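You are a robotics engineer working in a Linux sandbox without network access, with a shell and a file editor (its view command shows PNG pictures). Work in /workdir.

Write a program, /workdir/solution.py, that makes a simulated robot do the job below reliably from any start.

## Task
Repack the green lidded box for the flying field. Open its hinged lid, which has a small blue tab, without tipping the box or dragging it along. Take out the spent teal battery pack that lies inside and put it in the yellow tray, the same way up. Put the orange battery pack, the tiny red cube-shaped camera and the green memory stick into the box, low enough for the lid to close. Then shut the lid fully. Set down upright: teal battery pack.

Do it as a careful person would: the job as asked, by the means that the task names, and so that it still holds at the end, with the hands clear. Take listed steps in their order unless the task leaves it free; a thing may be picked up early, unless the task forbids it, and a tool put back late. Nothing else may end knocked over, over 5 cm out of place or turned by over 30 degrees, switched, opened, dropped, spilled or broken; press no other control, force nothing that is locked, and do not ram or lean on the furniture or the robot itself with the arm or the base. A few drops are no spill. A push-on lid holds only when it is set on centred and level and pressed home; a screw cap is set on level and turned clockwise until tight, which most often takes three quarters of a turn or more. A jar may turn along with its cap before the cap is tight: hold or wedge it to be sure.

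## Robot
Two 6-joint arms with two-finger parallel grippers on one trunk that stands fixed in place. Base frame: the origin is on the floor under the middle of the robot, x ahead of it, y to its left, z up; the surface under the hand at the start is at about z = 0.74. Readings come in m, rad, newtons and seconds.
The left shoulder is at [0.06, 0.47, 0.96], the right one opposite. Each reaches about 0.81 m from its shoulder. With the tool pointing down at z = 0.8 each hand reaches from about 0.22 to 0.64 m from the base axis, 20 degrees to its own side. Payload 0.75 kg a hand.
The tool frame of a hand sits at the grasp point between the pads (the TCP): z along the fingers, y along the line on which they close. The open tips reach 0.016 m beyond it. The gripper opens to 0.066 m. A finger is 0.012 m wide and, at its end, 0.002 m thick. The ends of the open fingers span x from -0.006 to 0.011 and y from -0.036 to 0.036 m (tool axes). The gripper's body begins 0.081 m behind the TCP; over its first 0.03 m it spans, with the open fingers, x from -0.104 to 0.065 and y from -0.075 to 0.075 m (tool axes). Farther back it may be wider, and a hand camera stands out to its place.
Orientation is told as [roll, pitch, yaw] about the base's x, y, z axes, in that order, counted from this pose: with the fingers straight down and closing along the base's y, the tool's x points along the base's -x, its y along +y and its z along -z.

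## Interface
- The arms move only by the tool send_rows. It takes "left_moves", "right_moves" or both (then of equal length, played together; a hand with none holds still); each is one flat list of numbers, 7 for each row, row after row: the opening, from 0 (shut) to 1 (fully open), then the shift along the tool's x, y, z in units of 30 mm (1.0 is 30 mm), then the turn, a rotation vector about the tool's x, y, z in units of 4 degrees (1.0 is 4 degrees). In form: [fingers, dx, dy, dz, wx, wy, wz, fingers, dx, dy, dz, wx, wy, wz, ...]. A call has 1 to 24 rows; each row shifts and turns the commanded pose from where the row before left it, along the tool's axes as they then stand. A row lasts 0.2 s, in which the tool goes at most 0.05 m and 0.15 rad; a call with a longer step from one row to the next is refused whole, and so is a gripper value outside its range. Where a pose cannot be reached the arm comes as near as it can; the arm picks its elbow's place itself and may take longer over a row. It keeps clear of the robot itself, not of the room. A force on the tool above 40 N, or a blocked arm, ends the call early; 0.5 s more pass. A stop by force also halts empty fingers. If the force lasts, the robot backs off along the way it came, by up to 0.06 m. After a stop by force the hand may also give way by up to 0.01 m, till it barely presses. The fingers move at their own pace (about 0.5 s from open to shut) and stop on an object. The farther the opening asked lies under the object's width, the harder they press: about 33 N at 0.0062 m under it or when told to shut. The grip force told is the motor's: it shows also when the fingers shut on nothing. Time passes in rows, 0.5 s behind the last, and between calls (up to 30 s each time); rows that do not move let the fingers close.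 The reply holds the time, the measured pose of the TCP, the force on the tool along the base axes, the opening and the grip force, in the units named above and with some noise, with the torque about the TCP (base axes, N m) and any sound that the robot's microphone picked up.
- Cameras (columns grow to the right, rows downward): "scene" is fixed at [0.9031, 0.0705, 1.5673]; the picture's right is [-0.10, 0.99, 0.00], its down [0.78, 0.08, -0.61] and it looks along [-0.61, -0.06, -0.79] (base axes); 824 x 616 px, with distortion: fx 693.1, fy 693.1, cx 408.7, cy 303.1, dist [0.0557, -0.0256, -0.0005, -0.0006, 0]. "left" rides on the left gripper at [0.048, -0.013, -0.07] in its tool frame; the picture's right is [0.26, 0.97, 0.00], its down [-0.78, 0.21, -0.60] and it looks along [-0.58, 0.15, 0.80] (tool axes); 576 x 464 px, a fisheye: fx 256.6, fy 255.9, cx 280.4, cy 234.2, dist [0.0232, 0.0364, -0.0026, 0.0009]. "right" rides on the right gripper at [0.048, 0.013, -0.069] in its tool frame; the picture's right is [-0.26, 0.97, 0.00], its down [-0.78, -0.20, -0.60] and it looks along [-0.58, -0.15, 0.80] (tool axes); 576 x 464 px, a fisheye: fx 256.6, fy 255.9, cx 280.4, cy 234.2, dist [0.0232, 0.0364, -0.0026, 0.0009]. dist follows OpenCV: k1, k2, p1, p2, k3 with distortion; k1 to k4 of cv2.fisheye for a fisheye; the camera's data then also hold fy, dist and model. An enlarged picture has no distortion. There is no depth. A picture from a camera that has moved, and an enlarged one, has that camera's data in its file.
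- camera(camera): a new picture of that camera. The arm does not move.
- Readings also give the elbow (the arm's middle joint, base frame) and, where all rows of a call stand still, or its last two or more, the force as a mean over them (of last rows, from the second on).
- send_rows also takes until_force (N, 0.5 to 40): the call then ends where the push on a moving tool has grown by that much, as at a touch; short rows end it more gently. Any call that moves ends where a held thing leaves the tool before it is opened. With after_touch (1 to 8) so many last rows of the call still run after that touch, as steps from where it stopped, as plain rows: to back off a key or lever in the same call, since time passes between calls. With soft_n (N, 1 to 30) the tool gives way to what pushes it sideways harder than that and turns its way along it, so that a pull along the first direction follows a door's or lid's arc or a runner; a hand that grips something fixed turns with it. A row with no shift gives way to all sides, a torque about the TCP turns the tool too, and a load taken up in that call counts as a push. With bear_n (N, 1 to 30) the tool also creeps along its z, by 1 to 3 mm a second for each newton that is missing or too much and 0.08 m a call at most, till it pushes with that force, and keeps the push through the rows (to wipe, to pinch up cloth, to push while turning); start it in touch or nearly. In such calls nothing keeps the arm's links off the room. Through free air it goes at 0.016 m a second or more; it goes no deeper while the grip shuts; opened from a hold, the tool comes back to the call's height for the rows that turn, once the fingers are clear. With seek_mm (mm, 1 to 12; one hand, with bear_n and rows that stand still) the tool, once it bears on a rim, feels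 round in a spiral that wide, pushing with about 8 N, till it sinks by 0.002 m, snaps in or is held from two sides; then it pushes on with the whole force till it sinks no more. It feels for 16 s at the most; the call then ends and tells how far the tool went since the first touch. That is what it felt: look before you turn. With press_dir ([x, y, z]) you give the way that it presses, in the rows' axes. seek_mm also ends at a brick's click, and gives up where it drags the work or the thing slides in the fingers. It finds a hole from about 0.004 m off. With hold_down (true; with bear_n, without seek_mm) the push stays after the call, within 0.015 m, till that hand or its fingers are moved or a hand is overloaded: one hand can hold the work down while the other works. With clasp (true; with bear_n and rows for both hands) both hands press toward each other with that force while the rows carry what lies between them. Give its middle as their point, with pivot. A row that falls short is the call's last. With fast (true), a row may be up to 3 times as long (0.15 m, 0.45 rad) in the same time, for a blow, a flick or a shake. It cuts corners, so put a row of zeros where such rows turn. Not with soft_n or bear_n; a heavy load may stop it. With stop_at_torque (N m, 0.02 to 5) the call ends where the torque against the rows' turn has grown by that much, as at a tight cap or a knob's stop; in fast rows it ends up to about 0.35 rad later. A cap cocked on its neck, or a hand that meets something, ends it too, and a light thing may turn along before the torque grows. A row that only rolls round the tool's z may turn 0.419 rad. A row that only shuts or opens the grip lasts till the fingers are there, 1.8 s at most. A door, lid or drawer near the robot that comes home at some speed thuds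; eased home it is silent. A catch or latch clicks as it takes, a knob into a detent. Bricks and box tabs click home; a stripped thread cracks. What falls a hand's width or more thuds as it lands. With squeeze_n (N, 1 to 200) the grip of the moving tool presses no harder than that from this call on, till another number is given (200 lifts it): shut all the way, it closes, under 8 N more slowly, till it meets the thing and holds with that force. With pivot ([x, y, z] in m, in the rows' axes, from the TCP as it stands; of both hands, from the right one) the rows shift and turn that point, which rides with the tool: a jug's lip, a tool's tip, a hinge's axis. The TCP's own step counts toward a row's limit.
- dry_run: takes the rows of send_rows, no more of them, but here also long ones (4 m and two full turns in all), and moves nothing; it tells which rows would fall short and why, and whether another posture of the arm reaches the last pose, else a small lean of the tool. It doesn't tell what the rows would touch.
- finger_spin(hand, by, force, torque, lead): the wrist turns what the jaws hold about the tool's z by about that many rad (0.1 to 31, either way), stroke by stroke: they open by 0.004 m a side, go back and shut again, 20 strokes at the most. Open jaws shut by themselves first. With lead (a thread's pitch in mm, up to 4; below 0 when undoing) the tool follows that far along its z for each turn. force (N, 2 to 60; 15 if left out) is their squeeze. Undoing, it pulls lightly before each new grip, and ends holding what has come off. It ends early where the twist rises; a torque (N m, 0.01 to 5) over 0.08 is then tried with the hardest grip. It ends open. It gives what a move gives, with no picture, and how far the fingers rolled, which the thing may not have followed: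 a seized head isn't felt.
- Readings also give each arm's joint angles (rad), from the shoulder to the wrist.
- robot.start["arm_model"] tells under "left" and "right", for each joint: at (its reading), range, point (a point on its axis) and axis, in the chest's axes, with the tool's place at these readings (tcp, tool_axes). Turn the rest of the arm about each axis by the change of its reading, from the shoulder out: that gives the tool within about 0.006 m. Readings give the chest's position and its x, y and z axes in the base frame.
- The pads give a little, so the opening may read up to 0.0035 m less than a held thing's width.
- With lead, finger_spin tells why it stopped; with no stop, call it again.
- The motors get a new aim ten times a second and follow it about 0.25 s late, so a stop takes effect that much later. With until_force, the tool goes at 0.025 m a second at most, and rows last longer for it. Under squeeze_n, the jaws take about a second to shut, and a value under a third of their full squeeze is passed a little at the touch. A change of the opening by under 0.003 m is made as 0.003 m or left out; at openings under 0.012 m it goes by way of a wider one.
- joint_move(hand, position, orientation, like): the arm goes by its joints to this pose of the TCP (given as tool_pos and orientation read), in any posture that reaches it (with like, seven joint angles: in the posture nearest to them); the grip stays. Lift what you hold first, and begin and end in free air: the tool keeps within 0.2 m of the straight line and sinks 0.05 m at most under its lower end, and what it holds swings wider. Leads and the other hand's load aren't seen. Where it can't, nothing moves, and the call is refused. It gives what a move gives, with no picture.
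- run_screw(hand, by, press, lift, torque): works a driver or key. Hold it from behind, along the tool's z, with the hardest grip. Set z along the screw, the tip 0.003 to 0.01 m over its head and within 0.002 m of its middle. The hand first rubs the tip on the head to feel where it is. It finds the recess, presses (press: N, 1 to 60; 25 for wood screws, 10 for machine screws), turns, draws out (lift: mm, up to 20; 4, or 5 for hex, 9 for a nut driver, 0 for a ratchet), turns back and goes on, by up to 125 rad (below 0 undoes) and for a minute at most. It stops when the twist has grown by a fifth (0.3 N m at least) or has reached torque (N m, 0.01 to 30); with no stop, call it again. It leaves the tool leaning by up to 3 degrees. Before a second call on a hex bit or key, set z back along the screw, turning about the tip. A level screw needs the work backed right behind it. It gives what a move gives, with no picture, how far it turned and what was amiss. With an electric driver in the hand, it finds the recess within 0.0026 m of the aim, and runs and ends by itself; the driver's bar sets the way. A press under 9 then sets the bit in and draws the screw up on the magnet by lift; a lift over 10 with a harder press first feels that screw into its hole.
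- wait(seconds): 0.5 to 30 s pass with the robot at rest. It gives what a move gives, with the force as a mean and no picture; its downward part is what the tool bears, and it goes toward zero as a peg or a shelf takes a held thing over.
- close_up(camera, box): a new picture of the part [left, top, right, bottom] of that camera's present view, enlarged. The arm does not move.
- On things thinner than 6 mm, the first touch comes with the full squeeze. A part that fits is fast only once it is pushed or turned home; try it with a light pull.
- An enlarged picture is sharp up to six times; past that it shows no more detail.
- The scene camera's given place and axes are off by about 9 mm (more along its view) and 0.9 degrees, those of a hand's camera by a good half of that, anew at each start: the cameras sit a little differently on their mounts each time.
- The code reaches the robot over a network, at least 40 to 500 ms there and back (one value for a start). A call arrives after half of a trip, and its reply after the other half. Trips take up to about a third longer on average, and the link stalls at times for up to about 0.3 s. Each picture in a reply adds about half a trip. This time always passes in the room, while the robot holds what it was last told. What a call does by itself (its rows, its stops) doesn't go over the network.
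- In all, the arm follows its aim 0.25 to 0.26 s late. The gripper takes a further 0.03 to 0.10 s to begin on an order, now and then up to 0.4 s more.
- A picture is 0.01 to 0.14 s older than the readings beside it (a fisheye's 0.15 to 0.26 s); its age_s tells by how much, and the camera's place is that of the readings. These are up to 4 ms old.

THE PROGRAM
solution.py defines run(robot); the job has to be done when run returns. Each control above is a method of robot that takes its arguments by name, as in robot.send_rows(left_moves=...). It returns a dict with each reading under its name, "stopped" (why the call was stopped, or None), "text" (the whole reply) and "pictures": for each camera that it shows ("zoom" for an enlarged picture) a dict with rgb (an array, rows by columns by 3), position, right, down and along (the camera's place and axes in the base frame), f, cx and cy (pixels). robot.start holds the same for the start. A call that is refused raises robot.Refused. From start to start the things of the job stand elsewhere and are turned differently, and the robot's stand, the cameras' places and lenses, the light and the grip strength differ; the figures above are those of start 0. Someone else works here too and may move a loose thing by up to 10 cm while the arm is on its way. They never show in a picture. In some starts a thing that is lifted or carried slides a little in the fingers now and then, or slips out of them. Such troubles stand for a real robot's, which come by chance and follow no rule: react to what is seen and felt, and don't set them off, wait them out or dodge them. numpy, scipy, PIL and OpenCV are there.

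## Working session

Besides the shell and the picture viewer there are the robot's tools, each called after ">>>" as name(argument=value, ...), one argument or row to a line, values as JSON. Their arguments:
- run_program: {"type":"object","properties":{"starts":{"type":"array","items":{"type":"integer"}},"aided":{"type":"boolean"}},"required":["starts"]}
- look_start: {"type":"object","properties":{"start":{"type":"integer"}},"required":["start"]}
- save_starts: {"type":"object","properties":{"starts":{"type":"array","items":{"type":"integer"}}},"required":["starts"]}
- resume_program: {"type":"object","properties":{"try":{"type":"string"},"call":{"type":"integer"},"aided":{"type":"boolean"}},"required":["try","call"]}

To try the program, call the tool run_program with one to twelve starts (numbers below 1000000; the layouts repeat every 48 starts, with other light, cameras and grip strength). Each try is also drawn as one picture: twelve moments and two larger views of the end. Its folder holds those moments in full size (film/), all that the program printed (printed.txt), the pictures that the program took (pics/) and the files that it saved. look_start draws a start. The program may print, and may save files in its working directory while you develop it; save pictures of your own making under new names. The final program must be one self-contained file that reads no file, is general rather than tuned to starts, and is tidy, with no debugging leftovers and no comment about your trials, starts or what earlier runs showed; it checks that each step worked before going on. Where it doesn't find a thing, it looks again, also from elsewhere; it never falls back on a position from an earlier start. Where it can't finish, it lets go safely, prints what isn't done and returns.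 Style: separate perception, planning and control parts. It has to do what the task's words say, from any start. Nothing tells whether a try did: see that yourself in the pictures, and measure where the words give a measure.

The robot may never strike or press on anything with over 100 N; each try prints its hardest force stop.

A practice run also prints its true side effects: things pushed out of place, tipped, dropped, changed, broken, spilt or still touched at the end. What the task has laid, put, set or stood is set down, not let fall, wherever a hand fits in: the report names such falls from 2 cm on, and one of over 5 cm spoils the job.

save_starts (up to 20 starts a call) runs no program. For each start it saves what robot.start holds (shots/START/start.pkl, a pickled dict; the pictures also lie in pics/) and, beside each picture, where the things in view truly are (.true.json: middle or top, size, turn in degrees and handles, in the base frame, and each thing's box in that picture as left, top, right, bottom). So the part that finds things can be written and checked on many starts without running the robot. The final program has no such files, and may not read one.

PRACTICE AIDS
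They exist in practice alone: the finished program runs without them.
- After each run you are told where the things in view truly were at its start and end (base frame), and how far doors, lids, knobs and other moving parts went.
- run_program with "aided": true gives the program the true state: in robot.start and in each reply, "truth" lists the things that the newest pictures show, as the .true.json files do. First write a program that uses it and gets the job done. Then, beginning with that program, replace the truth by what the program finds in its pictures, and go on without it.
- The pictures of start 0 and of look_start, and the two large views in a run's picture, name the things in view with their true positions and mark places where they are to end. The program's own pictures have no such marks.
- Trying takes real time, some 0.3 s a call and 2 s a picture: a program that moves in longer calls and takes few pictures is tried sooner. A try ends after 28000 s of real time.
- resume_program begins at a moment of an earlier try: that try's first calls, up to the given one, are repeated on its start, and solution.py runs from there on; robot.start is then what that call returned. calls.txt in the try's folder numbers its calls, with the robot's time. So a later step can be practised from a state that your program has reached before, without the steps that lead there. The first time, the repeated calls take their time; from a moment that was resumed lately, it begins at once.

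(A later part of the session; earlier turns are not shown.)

```bash
cd /workdir && cat src/e_task.py
```

```text
# ----------------------------------------------------------------------------
# The job
# ----------------------------------------------------------------------------

NEW_THINGS = ("orange pack", "camera", "stick")


class Setback(Exception):
    """A step did not work; it may be tried anew from the state in which things now are."""


class Worker:
    """Looking and getting about."""

    def __init__(self, robot):
        self.models = [ArmModel(robot.start, side) for side in ("left", "right")]
        self.rig, self.world = Rig(robot, self.models), World(self.models)
        self.arms, self.held = self.rig.arms, None
        self.world.observe(robot.start["pictures"]["scene"])
        for arm in self.arms.values():
            self.world.observe(robot.start["pictures"][arm.side], arm.model, arm.q, arm.width)
        for arm in self.arms.values():
            self.rig.align(arm)

    def obstacles(self, parked=True):
        """What is in the way, with the other arm parked or where it is now."""
        things = {name: self.world[name] for name in self.world.floors}
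        postures = {model: rest_joints(model) if parked else arm.q for model, arm in self.arms.items()}
        return Obstacles(things, self.world.clutter, postures)

    def look(self, arm=None):
        """Take in a picture of this arm's camera, or of the scene camera; returns the names of what it showed."""
        if arm is None:
            return self.world.observe(self.rig.picture("scene"), held=self.held).found
        self.rig.hold(arm)
        return self.world.observe(self.rig.picture(arm.side), arm.model, arm.q, arm.width, self.held).found

    def follow(self, arm, path):
        if not self.rig.move({arm: path}):
            raise Setback(f"the {arm.side} arm was stopped")

    def glide(self, arm, path, step):
        """Follow a path at about this step a row."""
        self.follow(arm, np.vstack([joint_line(a, b, step) for a, b in zip([arm.goal, *path], path)]))

    def travel(self, arm, q, opening=None):
        """Go to q by a free way, with the fingers set to this opening on the way."""
        holding = self.held and self.held.model is arm.model
        opening = arm.opening if opening is None else opening
        balls = self.held.balls if holding else np.vstack([hand_balls(arm.opening), hand_balls(opening)])
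        corners = route(self.obstacles(parked=False), arm.model, arm.goal, q, balls)
        if corners is None:
            raise Setback(f"no free way for the {arm.side} arm")
        arm.opening = opening
        legs = [joint_line(a, b, 0.02 if holding else 0.03) for a, b in zip([arm.goal, *corners], corners)]
        self.follow(arm, np.vstack([[*leg, leg[-1]] for leg in legs]))

    def park(self, arm):
        if np.any(abs(arm.goal - rest_joints(arm.model)) > 0.1):
            self.travel(arm, rest_joints(arm.model))

    def take_turn(self, model):
        """The arm of this model, once the other is out of its way."""
        for other, arm in self.arms.items():
            if other is not model:
                self.park(arm)
        return self.arms[model]

    def overview(self):
        """Look with the scene camera, with both arms out of its way."""
        for arm in self.arms.values():
            self.park(arm)
        return self.look()

    def view(self, model, target, distance):
        """Look at a point from about this distance with this arm, if it can."""
        for q in viewpoints(self.obstacles(), model, target, distance, self.arms[model].goal)[:1]:
            arm = self.take_turn(model)
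            self.travel(arm, q, OPEN_WIDTH)
            return self.look(arm)
        return []

    def find(self, name):
        """Unless a thing's place is known, look for it: from the scene camera, then all over the table."""
        if name in self.world or name in self.overview():
            return
        spots = [self.world[holder].origin for holder in ("box", "tray") if holder in self.world]
        spots += [np.array([x, y, TABLE_Z]) for y in (-0.2, 0.0, 0.2) for x in (0.28, 0.5)]
        for spot in spots:
            for model in sorted(self.models, key=lambda model: np.linalg.norm(spot - model.kin.shoulder)):
                if name in self.view(model, spot, 0.27):
                    return
        raise Setback(f"the {name} is nowhere to be seen")

    def survey(self):
        """Let each arm look at the box from two places, which also shows how far its readings are off."""
        self.find("box")
        for model in self.models:
            for offset, distance in ((0.06, 0.34), (0.14, 0.24)):
                middle = self.world["box"].origin
                self.view(model, middle + offset * unit((model.kin.shoulder - middle) * [1, 1, 0]), distance)


class Catch:
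    """Undoing the catch. With the box clamped between the hands, one fingertip of the front hand bears down in
    the seam under the lid, and the hand rolls about it till the other fingertip has lifted the tab."""

    def __init__(self, worker, front, rear):
        self.worker, self.rig, self.box = worker, worker.rig, worker.world["box"]
        self.front, self.rear = front, rear
        self.pry, self.stay = worker.arms[front.model], worker.arms[rear.model]

    def heights(self):
        """Of the fingertip at the seam and of the one under the tab."""
        return [self.box.local(self.pry.point(self.front.tip * [1, side, 1]))[2] for side in (1, -1)]

    def below_seam(self):
        pry = self.pry
        below = self.worker.world.below_seam(self.rig.picture(pry.side), pry.model, pry.q, self.front.tip)
        trace("below", round(below * 1e3, 1))
        return below

    def steered(self, q, rise=0.0, roll=0.0):
        weights = np.diag([0.25, 1, 1]) @ self.box.axes.T
        return self.pry.model.steer(q, self.front.tip, rise * Z, self.front.end * roll, weights)

    def go(self, q, slow=1):
        done = self.rig.move({self.pry: [q], self.stay: [self.stay.goal]}, slow)
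        trace("catch", self.box.local(self.pry.point(self.front.tip, q))[2].round(4) * 1e3, self.box.local(self.pry.point(self.front.tip)) * 1e3, round(self.heights()[1] * 1e3, 1), self.box.local(self.stay.point(self.rear.tip)) * 1e3, "A", self.box.local(self.pry.point(self.front.tip * [1, -1, 1]))[:2] * 1e3)
        if not done:
            raise Setback("an arm was stopped at the catch")

    def clamp(self, force, down=0.0):
        self.pry.push(force * self.box.axes @ self.front.inward - down * Z, self.front.tip)
        self.stay.push(force * self.box.axes @ self.rear.inward, self.rear.tip)
        trace("clamp", force, down)
        self.go(self.pry.goal, slow=4)

    def find_seam(self):
        """Slide the fingertip up the wall till the picture shows it caught in the seam, and let the box down again."""
        start, rise, belows = self.pry.goal, 0.0, [self.below_seam()]
        seam = self.heights()[0] + belows[0]
        while rise < 0.02:
            rise += 0.003 if belows[-1] > 0.003 else 0.0015
            self.go(self.steered(start, rise))
            belows.append(self.below_seam())
            lifted = self.heights()[0] + belows[-1] - seam
            if belows[-1] > 0.002:
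                seam += lifted / 2
            if lifted > 0.004 or belows[-1] < -0.003 or belows[-1] < 0.0015 and lifted > 0.0012 and belows[-2] - belows[-1] < 0.0006:
                break
        self.go(self.steered(start, rise - max(lifted, 0.0) - 0.001))

    def prise(self):
        start, seam = self.pry.goal, self.heights()[0]
        self.below_seam()
        for roll in np.arange(rad(5), 2 * PRY_ROLL, rad(2.5)):
            self.go(self.steered(start, roll=roll))
            pivot, lifter = self.heights()
            if abs(pivot - seam) > 0.005 or lifter > pivot:
                break

    def undo(self, squeeze):
        try:
            for force in (6, 12):
                self.clamp(force)
            self.find_seam()
            self.clamp(squeeze, 6)
            self.prise()
            for share in (0.4, 0.0):
                self.clamp(share * squeeze, share * 6)
        finally:
            self.worker.world.disturb(LID_RESTING / 2)
            for arm in (self.pry, self.stay):
                arm.push(np.zeros(3))
            self.rig.move({self.pry: self.pry.shifted(self.box.axes @ [0, -0.03, 0.012], 0.006),
                           self.stay: self.stay.shifted(self.box.axes @ [0, 0.003, 0])})
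        self.worker.follow(self.pry, self.pry.shifted(self.box.axes @ [0, -0.04, 0.04]))
        self.worker.look(self.pry)


class Lid:
    """Opening and shutting the box."""

    def __init__(self, worker):
        self.worker, self.rig, self.world = worker, worker.rig, worker.world
        self.squeeze = 25.0

    def angle(self):
        return self.world["box"].pose[3]

    def is_open(self):
        return self.angle() > LID_OPEN - rad(9)

    def is_shut(self):
        return self.angle() < LID_AJAR

    def open_further(self):
        if self.is_shut():
            self.undo_catch()
        elif self.angle() < rad(35):
            self.lift()
        else:
            self.push(LID_OPEN)

    def shut_further(self):
        self.push(LID_HALF_OPEN if self.angle() > LID_HALF_OPEN + rad(15) else 0.0)

    def place_braces(self):
        """Bring both hands close to their walls, looking on the way."""
        worker = self.worker
        *braces, cost = catch_braces(worker.obstacles(), worker.models)
        if not np.isfinite(cost):
            raise Setback("no room for the hands at the catch")
        for brace in braces:
            arm = worker.arms[brace.model]
            worker.travel(arm, brace.approach(self.world["box"])[0], brace.opening)
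            for stage in (1, 2):
                worker.look(arm)
                worker.glide(arm, [brace.approach(self.world["box"])[stage]], 0.012)
                self.rig.settle(arm)
        return braces

    def undo_catch(self):
        Catch(self.worker, *self.place_braces()).undo(self.squeeze)

    def lift(self):
        """Raise the lid by its tab. The other hand may stay behind the box, as a stop."""
        stroke = lifting_stroke(self.worker.obstacles(parked=False), self.worker.models)
        self.lead(stroke, LID_HALF_OPEN)

    def push(self, target):
        stroke = pushing_stroke(self.worker.obstacles(), self.worker.models, target)
        if stroke.model:
            self.worker.take_turn(stroke.model)
        self.lead(stroke, target)

    def lead(self, stroke, target):
        worker = self.worker
        if stroke.path is None:
            raise Setback("no arm can get at the lid")
        arm = worker.arms[stroke.model]
        trace("stroke", arm.side, round(stroke.cost, 1), round(np.degrees(target)))
        worker.travel(arm, stroke.path[0], 0.0)
        self.rig.settle(arm)
        try:
            worker.glide(arm, stroke.path[1:-1], 0.007)
            trace("led", arm.lag(TIP) * 1e3)
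            if target == 0:
                self.press_home(arm)
            worker.glide(arm, stroke.path[-1:], 0.012)
        finally:
            self.world.disturb(target)
        worker.look()
        if target == 0:
            self.inspect()

    def press_home(self, arm):
        """Press on the lid, harder and harder, till the catch clicks."""
        for force in (8, 14, 20, 26, 31, 36):
            if "click" in self.rig.text:
                break
            arm.push(-force * Z, TIP)
            done = self.rig.hold(arm, 3)
            trace("press", force, self.world["box"].local(arm.point(TIP)) * 1e3)
            if not done:
                break
        arm.push(np.zeros(3))
        self.rig.hold(arm)

    def inspect(self):
        """Look at the seam of the lid from the front."""
        worker = self.worker
        front, _, _ = catch_braces(worker.obstacles(), worker.models)
        arm = worker.take_turn(front.model)
        worker.travel(arm, front.approach(self.world["box"])[0], OPEN_WIDTH)
        worker.look(arm)


class Packer:
    """Moving the loose things."""

    def __init__(self, worker):
        self.worker, self.rig, self.world = worker, worker.rig, worker.world
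        self.stage = None

    def is_home(self, name):
        floor = TRAY_FLOOR if name == "teal pack" else BOX_FLOOR
        return name in self.world and self.world[name].floor == TABLE_Z + floor

    def homes(self, name):
        """The spots at which a thing may end."""
        if name == "teal pack":
            return spots_in_tray(self.world["tray"])
        waiting = sum(other != name and not self.is_home(other) for other in NEW_THINGS)
        return spots_in_box(self.world["box"], name, waiting, [model.kin.shoulder for model in self.worker.models])

    def bring_nearer(self, name):
        """Move a thing to its place, or to a spot on the way there."""
        worker = self.worker
        if not worker.held:
            worker.find("tray" if name == "teal pack" else "box")
            worker.find(name)
            if self.is_home(name):
                return
            self.pick_up(best_transfer(worker.obstacles(), name, worker.models, lambda _: self.homes(name)))
        self.set_down()

    def refit(self, grasp):
        """The same grasp on the thing as it is now known to lie."""
        for fresh in grasps(self.worker.obstacles(), grasp.name, grasp.model, like=grasp):
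            if fresh.cost < grasp.cost + 6:
                return fresh
        raise Setback(f"the {grasp.name} does not lie as planned")

    def pick_up(self, transfer):
        worker, grasp = self.worker, transfer.grasp
        if grasp is None:
            raise Setback("no way to move it")
        name, arm = grasp.name, worker.take_turn(grasp.model)
        trace("pick", name, arm.side, grasp.choice, round(grasp.cost, 1), round(transfer.cost, 1), transfer.staged)
        worker.travel(arm, grasp.path[-1], grasp.opening)
        if name not in worker.look(arm):
            self.world.forget(name)
            raise Setback(f"the {name} is not where it was")
        grasp = self.refit(grasp)
        worker.travel(arm, grasp.path[-1])
        near = len(grasp.path) // 2
        worker.glide(arm, grasp.path[:near - 1:-1], 0.012)
        self.rig.settle(arm)
        worker.look(arm)
        grasp = self.refit(grasp)
        if np.linalg.norm(arm.point(TIP, grasp.path[near]) - arm.point(TIP)) > 0.015:
            raise Setback(f"the {name} has been moved")
        worker.glide(arm, grasp.path[near::-1], 0.008)
        trace("down", arm.lag(TIP) * 1e3)
        if np.linalg.norm(arm.lag(TIP)) > 0.008:
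            worker.glide(arm, grasp.path[1:], 0.012)
            raise Setback(f"the fingers met something beside the {name}")
        self.rig.set_opening(arm, max(grasp.width - 0.009, 0.0))
        trace("shut", arm.width * 1e3, arm.lag(TIP) * 1e3)
        self.world.forget(name)
        if not self.holds(arm, grasp):
            self.rig.set_opening(arm, grasp.opening)
            worker.glide(arm, grasp.path[1:], 0.012)
            raise Setback(f"the fingers missed the {name}")
        worker.held, self.stage = grasp, transfer.spots if transfer.staged else None
        worker.glide(arm, grasp.path[1:], 0.01)

    @staticmethod
    def holds(arm, grasp):
        return -0.005 < arm.width - grasp.width < 0.006

    def placing(self, grasp):
        """The path up from where the held thing is best set down, and the floor there."""
        obstacles = self.worker.obstacles()
        for spots in (self.stage or self.homes(grasp.name), spots_on_table(obstacles, grasp.name, grasp.model.kin.shoulder)):
            for path, cost in placings(obstacles, grasp, spots):
                trace("placing", round(cost, 1), spots.floor)
                return path, spots.floor
        raise Setback(f"no place for the {grasp.name}")

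    def set_down(self):
        worker, grasp = self.worker, self.worker.held
        arm = worker.arms[grasp.model]
        worker.travel(arm, self.placing(grasp)[0][-1])
        worker.look(arm)
        path, floor = self.placing(grasp)
        worker.travel(arm, path[-1])
        self.rig.settle(arm)
        worker.glide(arm, path[::-1], 0.008)
        for _ in range(8):
            trace("touch", arm.lag(TIP) * 1e3, round(arm.width * 1e3, 1))
            if arm.lag(TIP)[2] > 0.0045:
                break
            worker.follow(arm, arm.shifted(-0.003 * Z))
        if not self.holds(arm, grasp):
            raise Setback(f"the {grasp.name} has slipped out")
        worker.follow(arm, arm.shifted((arm.lag(TIP)[2] - 0.002) * Z))
        self.rig.set_opening(arm, release_width(grasp))
        worker.held = None
        self.world.expect(grasp.name, grasp.thing(arm.q, floor).pose, floor)
        worker.glide(arm, path[1:], 0.01)
        worker.look(arm)

    def clear_way_for_lid(self, name):
        """Move a thing to a handy spot if the open lid would be in the way of taking it."""
        worker = self.worker
        if not worker.held:
            worker.find(name)
            transfer = early_transfer(worker.obstacles(), name, worker.models, lambda _: self.homes(name))
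            if transfer.grasp is None:
                return True
            self.pick_up(transfer)
        self.set_down()
        return True

    def check_grip(self):
        """After a setback: is the thing still between the fingers?"""
        grasp = self.worker.held
        if grasp and not self.holds(self.worker.arms[grasp.model], grasp):
            self.worker.held = None


def persist(step, done, packer, tries=7):
    """Repeat a step till it reports or `done` shows that its goal is reached."""
    for _ in range(tries):
        if done():
            return True
        try:
            if step():
                return True
        except Setback as setback:
            print("Trying again:", setback)
            trace("SETBACK", setback)
            packer.check_grip()
    return done()


def run(robot):
    worker = Worker(robot)
    lid, packer = Lid(worker), Packer(worker)
    worker.survey()
    for name in NEW_THINGS:
        persist(lambda: packer.clear_way_for_lid(name), lambda: False, packer)
    if not persist(lid.open_further, lid.is_open, packer):
        return print("NOT opened")
    for name in ("teal pack", *NEW_THINGS):
        if not persist(lambda: packer.bring_nearer(name), lambda: packer.is_home(name), packer):
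            return print("NOT moved", name)
    if not persist(lid.shut_further, lid.is_shut, packer):
        return print("NOT shut")
    worker.overview()
    print("done")
```

>>> run_program(
  starts=[1,2,8,17,25,28,37,39],
  aided=true,
)

```text
start 1: the program ran to its end; ended at 100 s after 65 calls; force stops 0; side effects: none; picture: runs/036_start1/film.png
truly, at the start (base frame, m): battery safe lid middle [0.46, 0.087, 0.813], turned to -0.0 degrees (shut 0.0, open 115.0); yellow reject tray middle [0.386, -0.188, 0.75], turned 122.0 degrees; battery pack middle [0.288, 0.023, 0.759], turned -96.0 degrees; battery safe middle [0.46, 0.088, 0.775], turned 0.0 degrees; mini camera middle [0.286, 0.145, 0.749], turned -13.0 degrees; memory stick middle [0.241, 0.275, 0.744], turned 145.0 degrees; capacitor middle [0.279, 0.332, 0.751], turned 45.0 degrees; paper cup middle [0.401, 0.395, 0.786], turned 133.0 degrees
truly, at the end (base frame, m): battery safe lid middle [0.458, 0.088, 0.817], turned to 2.6 degrees (shut 0.0, open 115.0); battery pack middle [0.458, 0.088, 0.766], turned 1.0 degrees; yellow reject tray middle [0.386, -0.188, 0.75], turned 122.0 degrees; battery pack middle [0.288, 0.023, 0.759], turned -96.0 degrees; battery safe middle [0.458, 0.088, 0.775], turned 1.0 degrees; mini camera middle [0.286, 0.145, 0.749], turned -13.0 degrees; memory stick middle [0.241, 0.275, 0.744], turned 145.0 degrees; paper cup middle [0.401, 0.395, 0.786], turned 133.0 degrees; capacitor middle [0.279, 0.332, 0.751], turned 45.0 degrees; wire reel middle [0.668, 0.266, 0.753], turned -49.0 degrees; capacitor middle [0.337, 0.453, 0.751], turned 96.0 degrees; half-built quadcopter middle [0.563, 0.484, 0.758], turned 63.0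 degrees; speed controller middle [0.444, 0.618, 0.743], turned 31.0 degrees
truly, parts that move: battery safe lid turns from 0 (shut) to 115 (open) degrees: -0 at the start, -0 to 4 on the way, 2.6 at the end

start 2: the program ran to its end; ended at 144 s after 126 calls; force stops 0; side effects: none; picture: runs/036_start2/film.png
truly, at the start (base frame, m): battery safe lid middle [0.51, 0.01, 0.813], turned to -0.0 degrees (shut 0.0, open 115.0); yellow reject tray middle [0.327, -0.278, 0.75], turned -40.0 degrees; battery pack middle [0.344, -0.017, 0.759], turned 84.0 degrees; battery safe middle [0.51, 0.011, 0.775], turned 0.0 degrees; mini camera middle [0.287, 0.193, 0.749], turned 115.0 degrees; memory stick middle [0.302, 0.078, 0.744], turned -24.0 degrees; capacitor middle [0.329, 0.232, 0.751], turned 45.0 degrees; paper cup middle [0.451, 0.295, 0.786], turned 133.0 degrees; capacitor middle [0.387, 0.353, 0.751], turned 96.0 degrees
truly, at the end (base frame, m): battery safe lid middle [0.505, 0.006, 0.813], turned to -0.0 degrees (shut 0.0, open 115.0); yellow reject tray middle [0.327, -0.278, 0.75], turned -40.0 degrees; battery pack middle [0.344, -0.017, 0.759], turned 84.0 degrees; battery safe middle [0.505, 0.007, 0.775], turned 3.0 degrees; mini camera middle [0.287, 0.193, 0.749], turned 115.0 degrees; memory stick middle [0.302, 0.078, 0.744], turned -24.0 degrees; paper cup middle [0.451, 0.295, 0.786], turned 133.0 degrees; capacitor middle [0.329, 0.232, 0.751], turned 45.0 degrees; wire reel middle [0.718, 0.189, 0.753], turned -49.0 degrees; capacitor middle [0.387, 0.353, 0.751], turned 96.0 degrees; half-built quadcopter middle [0.613, 0.384, 0.758], turned 63.0 degrees; speed controller middle [0.494, 0.518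, 0.743], turned 31.0 degrees
truly, parts that move: battery safe lid turns from 0 (shut) to 115 (open) degrees: -0 at the start, -0 to 0.9 on the way, -0 at the end

start 8: the program ran to its end; ended at 155 s after 119 calls; force stops 0; side effects: none; picture: runs/036_start8/film.png
truly, at the start (base frame, m): battery safe lid middle [0.543, -0.051, 0.813], turned to -0.0 degrees (shut 0.0, open 115.0); yellow reject tray middle [0.495, -0.272, 0.75], turned -108.0 degrees; battery pack middle [0.336, -0.097, 0.759], turned -51.0 degrees; battery safe middle [0.543, -0.05, 0.775], turned 0.0 degrees; mini camera middle [0.325, 0.044, 0.749], turned -21.0 degrees; memory stick middle [0.251, 0.02, 0.744], turned -55.0 degrees; capacitor middle [0.279, 0.282, 0.751], turned 45.0 degrees; paper cup middle [0.401, 0.345, 0.786], turned 133.0 degrees
truly, at the end (base frame, m): battery safe lid middle [0.543, -0.051, 0.813], turned to -0.0 degrees (shut 0.0, open 115.0); yellow reject tray middle [0.495, -0.272, 0.75], turned -108.0 degrees; battery pack middle [0.336, -0.097, 0.759], turned -51.0 degrees; battery safe middle [0.543, -0.051, 0.775], turned 3.0 degrees; mini camera middle [0.325, 0.044, 0.749], turned -21.0 degrees; memory stick middle [0.251, 0.02, 0.744], turned -55.0 degrees; wire reel middle [0.751, 0.129, 0.753], turned -49.0 degrees; paper cup middle [0.401, 0.345, 0.786], turned 133.0 degrees; capacitor middle [0.279, 0.282, 0.751], turned 45.0 degrees; half-built quadcopter middle [0.563, 0.434, 0.758], turned 63.0 degrees; capacitor middle [0.337, 0.403, 0.751], turned 96.0 degrees
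truly, parts that move: battery safe lid turns from 0 (shut) to 115 (open) degrees: -0 at the start, -0 to 0.2 on the way, -0 at the end

start 17: the program ran to its end; ended at 90 s after 73 calls; force stops 0; side effects: none; picture: runs/036_start17/film.png
truly, at the start (base frame, m): battery safe lid middle [0.606, -0.051, 0.813], turned to -0.0 degrees (shut 0.0, open 115.0); yellow reject tray middle [0.325, -0.197, 0.75], turned -101.0 degrees; battery pack middle [0.482, -0.185, 0.759], turned -74.0 degrees; battery safe middle [0.606, -0.05, 0.775], turned 0.0 degrees; mini camera middle [0.326, -0.02, 0.749], turned -72.0 degrees; memory stick middle [0.41, 0.048, 0.744], turned -144.0 degrees; power lead middle [0.339, 0.612, 0.744], turned -82.0 degrees; speed controller middle [0.444, 0.568, 0.743], turned 31.0 degrees; power lead middle [0.584, 0.65, 0.744], turned -26.0 degrees; capacitor middle [0.337, 0.403, 0.751], turned 96.0 degrees; paper cup middle [0.401, 0.345, 0.786], turned 133.0 degrees
truly, at the end (base frame, m): battery safe lid middle [0.606, -0.05, 0.817], turned to 2.6 degrees (shut 0.0, open 115.0); battery pack middle [0.606, -0.05, 0.766], turned 0.0 degrees; yellow reject tray middle [0.325, -0.197, 0.75], turned -101.0 degrees; battery pack middle [0.482, -0.185, 0.759], turned -74.0 degrees; battery safe middle [0.606, -0.05, 0.775], turned 0.0 degrees; mini camera middle [0.326, -0.02, 0.749], turned -72.0 degrees; memory stick middle [0.41, 0.048, 0.744], turned -144.0 degrees; wire reel middle [0.814, 0.129, 0.753], turned -49.0 degrees; paper cup middle [0.401, 0.345, 0.786], turned 133.0 degrees; capacitor middle [0.279, 0.282, 0.751], turned 45.0 degrees; half-built quadcopter middle [0.563, 0.434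, 0.758], turned 63.0 degrees; capacitor middle [0.337, 0.403, 0.751], turned 96.0 degrees
truly, parts that move: battery safe lid turns from 0 (shut) to 115 (open) degrees: -0 at the start, -0 to 3.6 on the way, 2.6 at the end

start 25: the program ran to its end; ended at 105 s after 64 calls; force stops 0; side effects: none; picture: runs/036_start25/film.png
truly, at the start (base frame, m): battery safe lid middle [0.596, -0.051, 0.813], turned to -0.0 degrees (shut 0.0, open 115.0); yellow reject tray middle [0.539, -0.274, 0.75], turned 159.0 degrees; battery pack middle [0.443, -0.15, 0.759], turned 93.0 degrees; battery safe middle [0.596, -0.05, 0.775], turned 0.0 degrees; mini camera middle [0.282, 0.137, 0.749], turned -161.0 degrees; memory stick middle [0.294, -0.07, 0.744], turned 20.0 degrees; capacitor middle [0.279, 0.282, 0.751], turned 45.0 degrees; paper cup middle [0.401, 0.345, 0.786], turned 133.0 degrees
truly, at the end (base frame, m): battery safe lid middle [0.594, -0.051, 0.817], turned to 2.6 degrees (shut 0.0, open 115.0); battery pack middle [0.594, -0.049, 0.766], turned 0.0 degrees; yellow reject tray middle [0.539, -0.274, 0.75], turned 159.0 degrees; battery pack middle [0.443, -0.15, 0.759], turned 93.0 degrees; battery safe middle [0.594, -0.05, 0.775], turned 0.0 degrees; mini camera middle [0.282, 0.137, 0.749], turned -161.0 degrees; memory stick middle [0.294, -0.07, 0.744], turned 20.0 degrees; wire reel middle [0.804, 0.129, 0.753], turned -49.0 degrees; paper cup middle [0.401, 0.345, 0.786], turned 133.0 degrees; capacitor middle [0.279, 0.282, 0.751], turned 45.0 degrees; half-built quadcopter middle [0.563, 0.434, 0.758], turned 63.0 degrees; capacitor middle [0.337, 0.403, 0.751], turned 96.0 degrees
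truly, parts that move: battery safe lid turns from 0 (shut) to 115 (open) degrees: -0 at the start, -0 to 3.3 on the way, 2.6 at the end

start 28: the program ran to its end; ended at 97 s after 68 calls; force stops 0; side effects: none; picture: runs/036_start28/film.png
truly, at the start (base frame, m): battery safe lid middle [0.593, -0.101, 0.813], turned to -0.0 degrees (shut 0.0, open 115.0); yellow reject tray middle [0.528, -0.304, 0.75], turned 152.0 degrees; battery pack middle [0.3, -0.068, 0.759], turned -165.0 degrees; battery safe middle [0.593, -0.1, 0.775], turned 0.0 degrees; mini camera middle [0.284, 0.098, 0.749], turned -72.0 degrees; memory stick middle [0.301, 0.014, 0.744], turned 158.0 degrees; capacitor middle [0.229, 0.232, 0.751], turned 45.0 degrees; paper cup middle [0.351, 0.295, 0.786], turned 133.0 degrees; capacitor middle [0.287, 0.353, 0.751], turned 96.0 degrees
truly, at the end (base frame, m): battery safe lid middle [0.594, -0.101, 0.817], turned to 2.6 degrees (shut 0.0, open 115.0); battery pack middle [0.594, -0.101, 0.766], turned 1.0 degrees; yellow reject tray middle [0.528, -0.304, 0.75], turned 152.0 degrees; battery pack middle [0.3, -0.068, 0.759], turned -165.0 degrees; battery safe middle [0.594, -0.101, 0.775], turned 1.0 degrees; mini camera middle [0.284, 0.098, 0.749], turned -72.0 degrees; memory stick middle [0.301, 0.014, 0.744], turned 158.0 degrees; wire reel middle [0.802, 0.079, 0.753], turned -49.0 degrees; paper cup middle [0.351, 0.295, 0.786], turned 133.0 degrees; half-built quadcopter middle [0.513, 0.384, 0.758], turned 63.0 degrees; capacitor middle [0.229, 0.232, 0.751], turned 45.0 degrees; capacitor middle [0.287, 0.353, 0.751], turned 96.0 degrees
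truly, parts that move: battery safe lid turns from 0 (shut) to 115 (open) degrees: -0 at the start, -0 to 5.2 on the way, 2.6 at the end

start 37: the program ran to its end; ended at 99 s after 69 calls; force stops 0; side effects: none; picture: runs/036_start37/film.png
truly, at the start (base frame, m): battery safe lid middle [0.603, -0.051, 0.813], turned to -0.0 degrees (shut 0.0, open 115.0); yellow reject tray middle [0.311, -0.261, 0.75], turned 120.0 degrees; battery pack middle [0.36, -0.105, 0.759], turned -96.0 degrees; battery safe middle [0.603, -0.05, 0.775], turned 0.0 degrees; mini camera middle [0.293, 0.152, 0.749], turned 145.0 degrees; memory stick middle [0.337, 0.064, 0.744], turned -154.0 degrees; capacitor middle [0.279, 0.282, 0.751], turned 45.0 degrees; paper cup middle [0.401, 0.345, 0.786], turned 133.0 degrees
truly, at the end (base frame, m): battery safe lid middle [0.599, -0.051, 0.817], turned to 2.6 degrees (shut 0.0, open 115.0); battery pack middle [0.598, -0.05, 0.766], turned 2.0 degrees; yellow reject tray middle [0.311, -0.261, 0.75], turned 120.0 degrees; battery pack middle [0.36, -0.105, 0.759], turned -96.0 degrees; battery safe middle [0.599, -0.051, 0.775], turned 2.0 degrees; mini camera middle [0.293, 0.152, 0.749], turned 145.0 degrees; memory stick middle [0.337, 0.064, 0.744], turned -154.0 degrees; wire reel middle [0.811, 0.129, 0.753], turned -49.0 degrees; paper cup middle [0.401, 0.345, 0.786], turned 133.0 degrees; capacitor middle [0.279, 0.282, 0.751], turned 45.0 degrees; half-built quadcopter middle [0.563, 0.434, 0.758], turned 63.0 degrees; capacitor middle [0.337, 0.403, 0.751], turned 96.0 degrees
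truly, parts that move: battery safe lid turns from 0 (shut) to 115 (open) degrees: -0 at the start, -0 to 3.3 on the way, 2.6 at the end

start 39: the program ran to its end; ended at 103 s after 68 calls; force stops 0; side effects: none; picture: runs/036_start39/film.png
truly, at the start (base frame, m): battery safe lid middle [0.51, 0.084, 0.813], turned to -0.0 degrees (shut 0.0, open 115.0); yellow reject tray middle [0.403, -0.134, 0.75], turned 75.0 degrees; battery pack middle [0.345, 0.057, 0.759], turned -95.0 degrees; battery safe middle [0.51, 0.085, 0.775], turned 0.0 degrees; mini camera middle [0.286, 0.254, 0.749], turned -4.0 degrees; memory stick middle [0.33, 0.18, 0.744], turned -136.0 degrees; capacitor middle [0.329, 0.282, 0.751], turned 45.0 degrees; paper cup middle [0.451, 0.345, 0.786], turned 133.0 degrees; capacitor middle [0.387, 0.403, 0.751], turned 96.0 degrees
truly, at the end (base frame, m): battery safe lid middle [0.51, 0.084, 0.817], turned to 2.6 degrees (shut 0.0, open 115.0); battery pack middle [0.511, 0.084, 0.766], turned 0.0 degrees; yellow reject tray middle [0.403, -0.134, 0.75], turned 75.0 degrees; battery pack middle [0.345, 0.057, 0.759], turned -95.0 degrees; battery safe middle [0.51, 0.084, 0.775], turned 0.0 degrees; mini camera middle [0.286, 0.254, 0.749], turned -4.0 degrees; memory stick middle [0.33, 0.18, 0.744], turned -136.0 degrees; paper cup middle [0.451, 0.345, 0.786], turned 133.0 degrees; capacitor middle [0.329, 0.282, 0.751], turned 45.0 degrees; capacitor middle [0.387, 0.403, 0.751], turned 96.0 degrees; wire reel middle [0.718, 0.264, 0.753], turned -49.0 degrees; half-built quadcopter middle [0.613, 0.434, 0.758], turned 63.0 degrees; speed controller middle [0.494, 0.568, 0.743], turned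 31.0 degrees
truly, parts that move: battery safe lid turns from 0 (shut) to 115 (open) degrees: -0 at the start, -0 to 6 on the way, 2.6 at the end
```

```bash
cd /workdir && cat src/a_geometry.py src/d_control.py
```

```text
import copy

import cv2
import numpy as np
from scipy import ndimage
from scipy.spatial.transform import Rotation

# ----------------------------------------------------------------------------
# Geometry
# ----------------------------------------------------------------------------

X, Y, Z = np.eye(3)
DOWN = np.diag([-1.0, 1.0, -1.0])
rad = np.radians


def unit(v):
    v = np.asarray(v, float)
    return v / (np.linalg.norm(v, axis=-1, keepdims=True) + 1e-12)


def turn(vector):
    """Rotation matrix of a rotation vector."""
    return Rotation.from_rotvec(np.asarray(vector, float)).as_matrix()


def turn_vector(matrix):
    return Rotation.from_matrix(matrix).as_rotvec()


def about(axis, angle):
    """Rotation matrices about the base axis number `axis`, for any array of angles."""
    angle = np.asarray(angle, float)
    i, j = (axis + 1) % 3, (axis + 2) % 3
    m = np.zeros(angle.shape + (3, 3))
    m[..., axis, axis] = 1.0
    m[..., i, i] = m[..., j, j] = np.cos(angle)
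    m[..., j, i] = np.sin(angle)
    m[..., i, j] = -m[..., j, i]
    return m


def rot_x(angle):
    return about(0, angle)


def rot_y(angle):
    return about(1, angle)


def rot_z(angle):
    return about(2, angle)


def wrap(angle, period=2 * np.pi):
    return (angle + period / 2) % period - period / 2


def frame(z_axis, y_hint):
    """Tool axes with the given z and a y as near to the hint as can be."""
    z = unit(z_axis)
    y = unit(y_hint - z * (z @ y_hint))
    return np.column_stack([np.cross(y, z), y, z])


def block(low, high):
    """The corners of an upright block."""
    return np.array([[x, y, z] for x in (low[0], high[0]) for y in (low[1], high[1]) for z in (low[2], high[2])])


def rounded(half_x, half_y, radius, z):
    """The corners of a level rectangle with rounded corners."""
    return np.array([[sx * (half_x - radius * (1 - np.cos(a))), sy * (half_y - radius * (1 - np.sin(a))), z]
                     for sx in (-1, 1) for sy in (-1, 1) for a in np.linspace(0, np.pi / 2, 4)])


def grid(*choices):
    """All combinations of the choices, as one flat array for each."""
    return [values.ravel() for values in np.meshgrid(*choices, indexing="ij")]


class Kinematics:
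    """Nominal model of one arm. Joints: waist, shoulder, elbow, forearm roll, wrist pitch, wrist roll."""

    REAL = [0, 1, 3, 4, 5, 6]

    def __init__(self, start, side):
        model = start["arm_model"][side]
        mirror = np.sign(model["axis"][0][2])
        self.signs = np.array([mirror, 1, 1, mirror, 1, mirror])
        shoulder, elbow, wrist = (np.array(model["point"][i]) for i in (1, 3, 5))
        self.shoulder = shoulder + start["chest position"]
        self.upper = np.linalg.norm(elbow - shoulder)
        self.fore = np.linalg.norm(wrist - elbow)
        self.hand = np.linalg.norm(np.array(model["tcp"]) - wrist)
        heading = rot_z(mirror * model["at"][0]) @ X
        self.crook = np.arctan2((elbow - shoulder) @ heading, (elbow - shoulder)[2]) - model["at"][1]
        self.low, self.high = np.array(model["range"], float)[self.REAL].T

    def from_reading(self, angles):
        return np.array(angles)[self.REAL] * self.signs

    def to_reading(self, q):
        return [float(v) for v in np.insert(q * self.signs, 2, 0.0)]

    def links(self, q):
        """Elbow, wrist, TCP, tool axes and joint axes, for any array of joint vectors."""
        q = np.asarray(q, float)
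        waist = rot_z(q[..., 0])
        elbow = self.shoulder + self.upper * (waist @ rot_y(q[..., 1] + self.crook))[..., 2]
        fore = waist @ rot_y(q[..., 1] + q[..., 2]) @ rot_z(q[..., 3])
        wrist = elbow + self.fore * fore[..., 2]
        tool = fore @ rot_y(q[..., 4]) @ rot_z(q[..., 5])
        axes = np.stack([waist[..., 2], waist[..., 1], waist[..., 1], fore[..., 2], fore[..., 1], tool[..., 2]], -2)
        return elbow, wrist, wrist + self.hand * tool[..., 2], tool, axes

    def pose(self, q):
        return self.links(q)[2:4]

    def jacobian(self, q):
        elbow, wrist, tcp, _, axes = self.links(q)
        pivots = np.array([self.shoulder, self.shoulder, elbow, wrist, wrist, wrist])
        return np.vstack([np.cross(axes, tcp - pivots).T, axes.T])

    def weight(self, q):
        """Rough torque (N m) of the arm's own weight about each joint."""
        elbow, wrist, _, tool, axes = self.links(q)
        hand = wrist + 0.08 * tool[..., 2] - 0.01 * tool[..., 0]
        masses = [(1, 0.8, (self.shoulder + elbow) / 2), (2, 0.8, (elbow + wrist) / 2), (5, 0.9, hand)]
        pivots = [self.shoulder, self.shoulder, elbow, wrist, wrist, wrist]
        torque = np.zeros(np.shape(q))
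        for i in range(1, 6):
            lever = sum(mass * (centre - pivots[i]) for last, mass, centre in masses if last >= i)
            torque[..., i] = 9.8 * (lever[..., 0] * axes[..., i, 1] - lever[..., 1] * axes[..., i, 0])
        return torque

    def solve(self, position, tool):
        """Elbow-up, wrist-down joint vectors for any array of poses; NaN where out of reach."""
        reach = position - self.hand * tool[..., 2] - self.shoulder
        cosine = ((reach ** 2).sum(-1) - self.upper ** 2 - self.fore ** 2) / (2 * self.upper * self.fore)
        bend = np.arccos(np.where(abs(cosine) <= 1, cosine, np.nan))
        waist = np.arctan2(reach[..., 1], reach[..., 0])
        lift = np.arctan2(np.hypot(reach[..., 0], reach[..., 1]), reach[..., 2])
        lift = lift - np.arctan2(self.fore * np.sin(bend), self.upper + self.fore * cosine)
        m = np.swapaxes(rot_z(waist) @ rot_y(lift + bend), -1, -2) @ tool
        return np.stack([waist, lift - self.crook, bend + self.crook, np.arctan2(m[..., 1, 2], m[..., 0, 2]),
                         np.arccos(np.clip(m[..., 2, 2], -1, 1)), np.arctan2(m[..., 2, 1], -m[..., 2, 0])], -1)


class ArmModel:
    """Where an arm truly is at given joint readings, by the errors that the pictures have shown so far."""

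    OFFSET, FLEX, BASE, CAMERA = slice(0, 6), slice(6, 12), slice(12, 15), slice(15, 21)
    SPREAD = np.r_[[0.04] * 6, [0.006] * 6, [0.003] * 3, [0.0045] * 3, [0.007] * 3]

    def __init__(self, start, side):
        self.side, self.kin = side, Kinematics(start, side)
        self.errors = np.zeros(len(self.SPREAD))

    def joints(self, reply):
        """The joint readings, sharpened by the steadier reading of the tool's pose."""
        q = self.kin.from_reading(reply[self.side + "_joint angles"])
        position, tool = self.kin.pose(q)
        told = Rotation.from_euler("xyz", reply[self.side + "_orientation"]).as_matrix() @ DOWN
        miss = np.r_[reply[self.side + "_tool_pos"] - position, turn_vector(told @ tool.T)]
        jac = self.kin.jacobian(q)
        return q + jac.T @ np.linalg.solve(jac @ jac.T + np.diag([0.01] * 3 + [0.1] * 3), miss)

    def bend(self, q):
        return self.errors[self.OFFSET] + self.errors[self.FLEX] * self.kin.weight(q)

    def links(self, q):
        """Elbow, wrist, TCP and tool axes, for any array of joint readings."""
        elbow, wrist, tcp, tool, _ = self.kin.links(q + self.bend(q))
        base = self.errors[self.BASE]
        return elbow + base, wrist + base, tcp + base, tool

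    def pose(self, q):
        return self.links(q)[2:]

    def solve(self, position, tool):
        """Joint readings at which the tool has these poses; NaN where the arm cannot take one."""
        q = self.kin.solve(position - self.errors[self.BASE], tool)
        q = q - self.bend(q)
        within = np.all((q > self.kin.low + 0.04) & (q < self.kin.high - 0.04), -1) & (q[..., 4] > 0.15)
        return np.where(within[..., None], q, np.nan)

    def through(self, positions, tools):
        """Joint path through a run of poses, or None if the arm cannot follow them smoothly."""
        path = self.solve(positions, tools)
        return path if np.isfinite(path).all() and np.all(abs(np.diff(path, axis=0)) < 0.7) else None

    def line(self, q, position, tool=None, step=0.02):
        """Joint path from q on which the tool goes straight to a pose, or None if the arm cannot follow."""
        begin, axes = self.pose(q)
        swing = np.zeros(3) if tool is None else turn_vector(tool @ axes.T)
        count = int(max(np.linalg.norm(position - begin), 0.2 * np.linalg.norm(swing)) / step - 1e-6) + 1
        shares = np.arange(1, count + 1)[:, None] / count
        path = self.through(begin + shares * (position - begin), turn(shares * swing) @ axes)
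        return path if path is not None and np.all(abs(path[0] - q) < 0.7) else None

    def steer(self, q, tip, shift, roll, weights):
        """Joints at which the wrist has rolled and a point of the tool is shifted, as nearly as the weights ask.
        The shoulder and the elbow, whose friction is great, stay as they are."""
        light, change = [0, 3, 4], np.r_[np.zeros(5), roll]
        position, tool = self.pose(q)
        target = position + tool @ tip + shift
        for _ in range(4):
            (position, tool), jac = self.pose(q + change), self.kin.jacobian(q + change)[:, light]
            slopes = weights @ (jac[:3] + np.cross(jac[3:].T, tool @ tip).T)
            miss = weights @ (target - position - tool @ tip) + slopes @ change[light]
            change[light] = np.linalg.solve(slopes.T @ slopes + 5e-4 * np.eye(3), slopes.T @ miss)
        return q + change


# ----------------------------------------------------------------------------
# Control
# ----------------------------------------------------------------------------

ROW_SHIFT, ROW_TURN, MOST_ROWS = 0.03, rad(4), 24


class Arm:
    """One arm: where it is (q), where it is meant to be (goal), and what it is told in order to get there (aim)."""

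    SAG = np.array([0, 3.18, 1.5, 19, 9, 0]) * 1e-3
    PLAY = np.array([2.5, 11, 7, 3, 3.4, 3.2]) * 1e-3
    PLAY_BY_WEIGHT = np.array([0, 1.2, 0, 0, 0, 0]) * 1e-3
    STIFFNESS = np.array([172.0, 320.0, 370.0, 62.0, 130.0, 30.0])

    def __init__(self, model, start):
        self.model, self.kin, self.side = model, model.kin, model.side
        self.read(start)
        self.opening = self.width
        self.forget_command()

    def read(self, reply):
        self.q, self.width = self.model.joints(reply), reply[self.side + "_width"]

    def forget_command(self):
        """After a stop the robot takes the pose that it has reached as its command."""
        self.aim, self.goal = self.q.copy(), self.q.copy()
        self.way, self.trim, self.load = np.zeros((3, 6))

    def point(self, local=np.zeros(3), q=None):
        position, tool = self.model.pose(self.q if q is None else q)
        return position + tool @ local

    def lag(self, local=np.zeros(3)):
        """How far a point of the tool is from where it is meant to be."""
        return self.point(local) - self.point(local, self.goal)

    def shifted(self, shift, step=0.02):
        """A straight path from the goal on; it stands still if the arm cannot go that way."""
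        path = self.model.line(self.goal, self.point(q=self.goal) + shift, step=step)
        return self.goal[None] if path is None else path

    def push(self, force, local=np.zeros(3)):
        """From the next move on, stay where the arm now is and let a point of the tool push with this force."""
        lever = self.model.pose(self.q)[1] @ local
        self.load = self.kin.jacobian(self.q).T @ np.r_[force, np.cross(lever, force)]
        self.goal, self.way, self.trim = self.q.copy(), np.zeros(6), np.zeros(6)

    def aim_for(self, q):
        """The command that brings the joints to q against sag and friction, there to push as wanted."""
        self.way = np.where(abs(q - self.goal) > 3e-4, np.sign(q - self.goal), self.way)
        self.goal, weight = q, self.kin.weight(q)
        friction = self.way * (self.PLAY + self.PLAY_BY_WEIGHT * abs(weight))
        return q - self.SAG * weight + friction + self.load / self.STIFFNESS + self.trim

    def step_to(self, aim):
        """The shift and turn, in the tool's axes, from the present command to another."""
        (p0, p1), (r0, r1) = self.kin.pose(np.array([self.aim, aim]))
        return r0.T @ (p1 - p0), turn_vector(r0.T @ r1)

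    def rows_needed(self, aim):
        shift, swing = self.step_to(aim)
        return int(max(np.linalg.norm(shift) / 0.045, np.linalg.norm(swing) / 0.135)) + 1

    def row(self, aim):
        shift, swing = self.step_to(aim)
        self.aim = aim
        return [float(v) for v in (np.clip(self.opening / OPEN_WIDTH, 0, 1), *shift / ROW_SHIFT, *swing / ROW_TURN)]


class Rig:
    """Both arms and the link to the robot."""

    def __init__(self, robot, models):
        self.robot, self.text = robot, ""
        self.arms = {model: Arm(model, robot.start) for model in models}

    def take(self, reply):
        self.text = reply["text"]
        for arm in self.arms.values():
            arm.read(reply)
            if reply["stopped"]:
                arm.forget_command()
        return not reply["stopped"]

    def picture(self, camera):
        return self.robot.camera(camera=camera)["pictures"][camera]

    def move(self, paths, slow=1):
        """Play {arm: joint path} together, with at least `slow` rows to a pose; False if the robot stopped early."""
        rows = {arm: [] for arm in paths}
        for index in range(max(len(path) for path in paths.values())):
            aims = {arm: arm.aim_for(path[min(index, len(path) - 1)]) for arm, path in paths.items()}
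            count = max(slow, *(arm.rows_needed(aim) for arm, aim in aims.items()))
            for arm, aim in aims.items():
                rows[arm] += [arm.row(between) for between in np.linspace(arm.aim, aim, count + 1)[1:]]
        for first in range(0, len(rows[arm]), MOST_ROWS):
            moves = {arm.side + "_moves": sum(own[first:first + MOST_ROWS], []) for arm, own in rows.items()}
            if not self.take(self.robot.send_rows(**moves)):
                return False
        return True

    def hold(self, arm, rows=1):
        return self.move({arm: [arm.goal]}, rows)

    def set_opening(self, arm, opening):
        arm.opening = opening
        return self.hold(arm, 3)

    def align(self, arm):
        """Have the robot's command, which the rows only change, set to a known pose: the present one."""
        q = arm.q
        position, tool = arm.kin.pose(q)
        orientation = Rotation.from_matrix(tool @ DOWN).as_euler("xyz")
        reached = self.take(self.robot.joint_move(hand=arm.side, position=position.tolist(),
                                                  orientation=orientation.tolist(), like=arm.kin.to_reading(q)))
        arm.forget_command()
        arm.aim = q if reached else arm.q

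    def settle(self, arm, tolerance=0.0012):
        """In free air, take out what the arm still lacks of its goal."""
        for _ in range(3):
            if np.linalg.norm(arm.lag(TIP)) < tolerance:
                break
            lack = arm.goal - arm.q
            arm.trim = np.clip(arm.trim + 0.8 * lack * (np.sign(lack) == arm.way), -0.03, 0.03)
            goal, arm.goal = arm.goal, arm.goal - lack * (abs(lack) > 0.002)
            if not self.move({arm: [goal]}):
                return False
        return True
```

```bash
cd /workdir && cat dev/cs.py && python dev/cs.py 036 | cut -c1-900
```

```text
# compact catch logs: cs.py RUN [starts]
import sys,glob,re
for f in sorted(glob.glob(f'/workdir/runs/{sys.argv[1]}_start*/log.txt'),key=lambda f:int(re.search(r'start(\d+)',f)[1])):
    s=re.search(r'start(\d+)',f)[1]
    if len(sys.argv)>2 and s not in sys.argv[2:]: continue
    out=[]; roll=False; mx=0
    for l in open(f):
        if '] catch ' in l:
            n=[float(x) for x in re.findall(r'-?\d+\.?\d*',l)]
            h=n[1]; B=n[2:5]; A=n[5]; R=n[6:9]; lid=n[-1]; t=n[-2]
            mx=max(mx,sum(v*v for v in n[11:14])**.5,sum(v*v for v in n[14:17])**.5)
            out.append('%.0f'%B[2]+('/%.0f'%(B[2]-A) if roll else '')+('L%.1f'%lid if lid>.25 else '')+('T%.0f'%t if t else ''))
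        elif '] clamp' in l:
            f_=float(l.split()[2]); roll=f_>17
            if f_>17: out.append('|%d'%f_)
            if f_==0: out.append('(max %.0f R%.0f)'%(mx,R[2])); mx=0
        elif '] below' in l: out[-1]+='d'+l.split()[2]
        elif 'SETBACK' in l or 'stopped in' in l or 'Error' in l: out.append('<'+l.split('|')[0].strip()[:60]+'>')
        elif '] lid' in l: out.append(l.split('|')[0].split(']')[1]+l.split('|')[1].strip()+'\n  ')
    print(s,' '.join(out).strip())
1 71 71d-0.8 73T1d-1.3 73T1d-1.0 72 |25 72/11d-1.3 72/8 72/7 72/6 71/5 72/4 71/3L0.4 72/2L0.9 72/1L1.3 72/-2L3.8 73L4.0 (max 26 R66) 73L4.0  lid 2.6 0.11 box [-2. -2.  0.] y1 t0 lid 2.6
2 63 63d6.5 66d4.0 69d1.7 71d-1.0 72d-1.3 73T1d-1.0 71 |25 71/13d-1.8 71/11 71/9 71/7 70/6 71/5 71/5 71/4L0.3 70/2L0.9 70/0T2 69/-1T2 69T2 (max 25 R65) 69T2  lid 0.0 0.11 box [-3. -2.  0.] y2 t0 lid -0.0
   61 61d8.5 64d5.2 66d3.7 70d1.0 71d-1.5 71d-1.5 74T1d-1.3 70 |25 70/14d-1.0 70/12 70/10 70/8 70/7 70/6 70/5 71/4L0.5 70/3L0.8 70/1T2 70/-1T2 70T2 (max 28 R66) 69T2  lid 0.0 0.11 box [-5. -5.  0.] y3 t0 lid -0.0
8 63 64d7.0 67d4.2 69d2.5 70d-0.5 71d-1.3 74T1d-0.8 72 |25 71/12d-1.5 71/10 71/8 71/7 71/6 71/5 72/4T1 73/3T1 73/3T2 72/0T2 72/-1T2 72T2 (max 24 R64) 72T2  lid 0.0 0.11 box [-1.  0.  0.] y1 t0 lid -0.0
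   62 63d7.7 66d4.7 68d2.7 70d0.7 72d-1.0 73T1d-1.3 74T1d-0.8 72 |25 71/12d-1.5 71/10 71/8 71/7 71/6 71/5 72/4T1 72/4T1 73/3T1 72/0T2 72/-1T2 72T3 (max 26 R64) 72T2  lid 0.0 0.11 box [ 0. -1.  0.] y3 t0 lid -0.0
17 63 63d8.0 66d5.5 70d2.5 71d0.2 72d0.5 72d0.2 75T1d0.2 72 |25 71/13d0.2 71/10 71/9 71/7 71/6 71/5L0.3 72/4L0.9 72/1L3.0 72/-0L3.5 72L3.5 (max 27 R62) 73L3.6  lid 2.6 0.11 box [ 0. -1.  0.] y0 t0 lid 2.6
25 69 70d-0.5 70d-0.8 72T1d-0.8 70 |25 70/11d-0.5 70/8 70/7 70/5 70/5 70/4 70/3L0.6 70/-0L3.3 70L3.1 (max 29 R70) 71L3.1  lid 2.6 0.11 box [-2. -1.  0.] y0 t0 lid 2.6
28 64 64d6.0 67d3.5 70d1.5 71d-1.0 72d-0.8 72T1d-0.5 72 |25 71/13d-0.5 71/10 71/9 71/8 70/6 70/5 71/4 72/3L0.5T1 72/1L5.2 73/-1L3.9 73L4.0 (max 27 R65) 73L4.0  lid 2.6 0.11 box [ 1. -1.  0.] y1 t0 lid 2.6
37 61 62d8.2 64d6.2 67d3.2 70d0.5 71d-0.0 72T1d-0.0 71 |25 70/13d-0.0 70/11 70/9 70/7 70/6 70/5 70/4L0.3 70/2L1.1 70/-0L3.3 70L2.7 (max 33 R65) 70L2.8  lid 2.6 0.11 box [-4.  0.  0.] y2 t0 lid 2.6
39 63 63d8.5 67d5.0 68d3.0 71d1.0 72d-1.0 73d-1.0 75T1d-1.0 72 |25 72/14d-1.3 72/11 72/10 72/8 72/6 72/5 72/4 72/4 72/3L0.3 72/1L0.9 71/-2L6.0 70L2.9 (max 29 R65) 70L2.8  lid 2.6 0.11 box [ 0. -1.  0.] y0 t0 lid 2.6
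```

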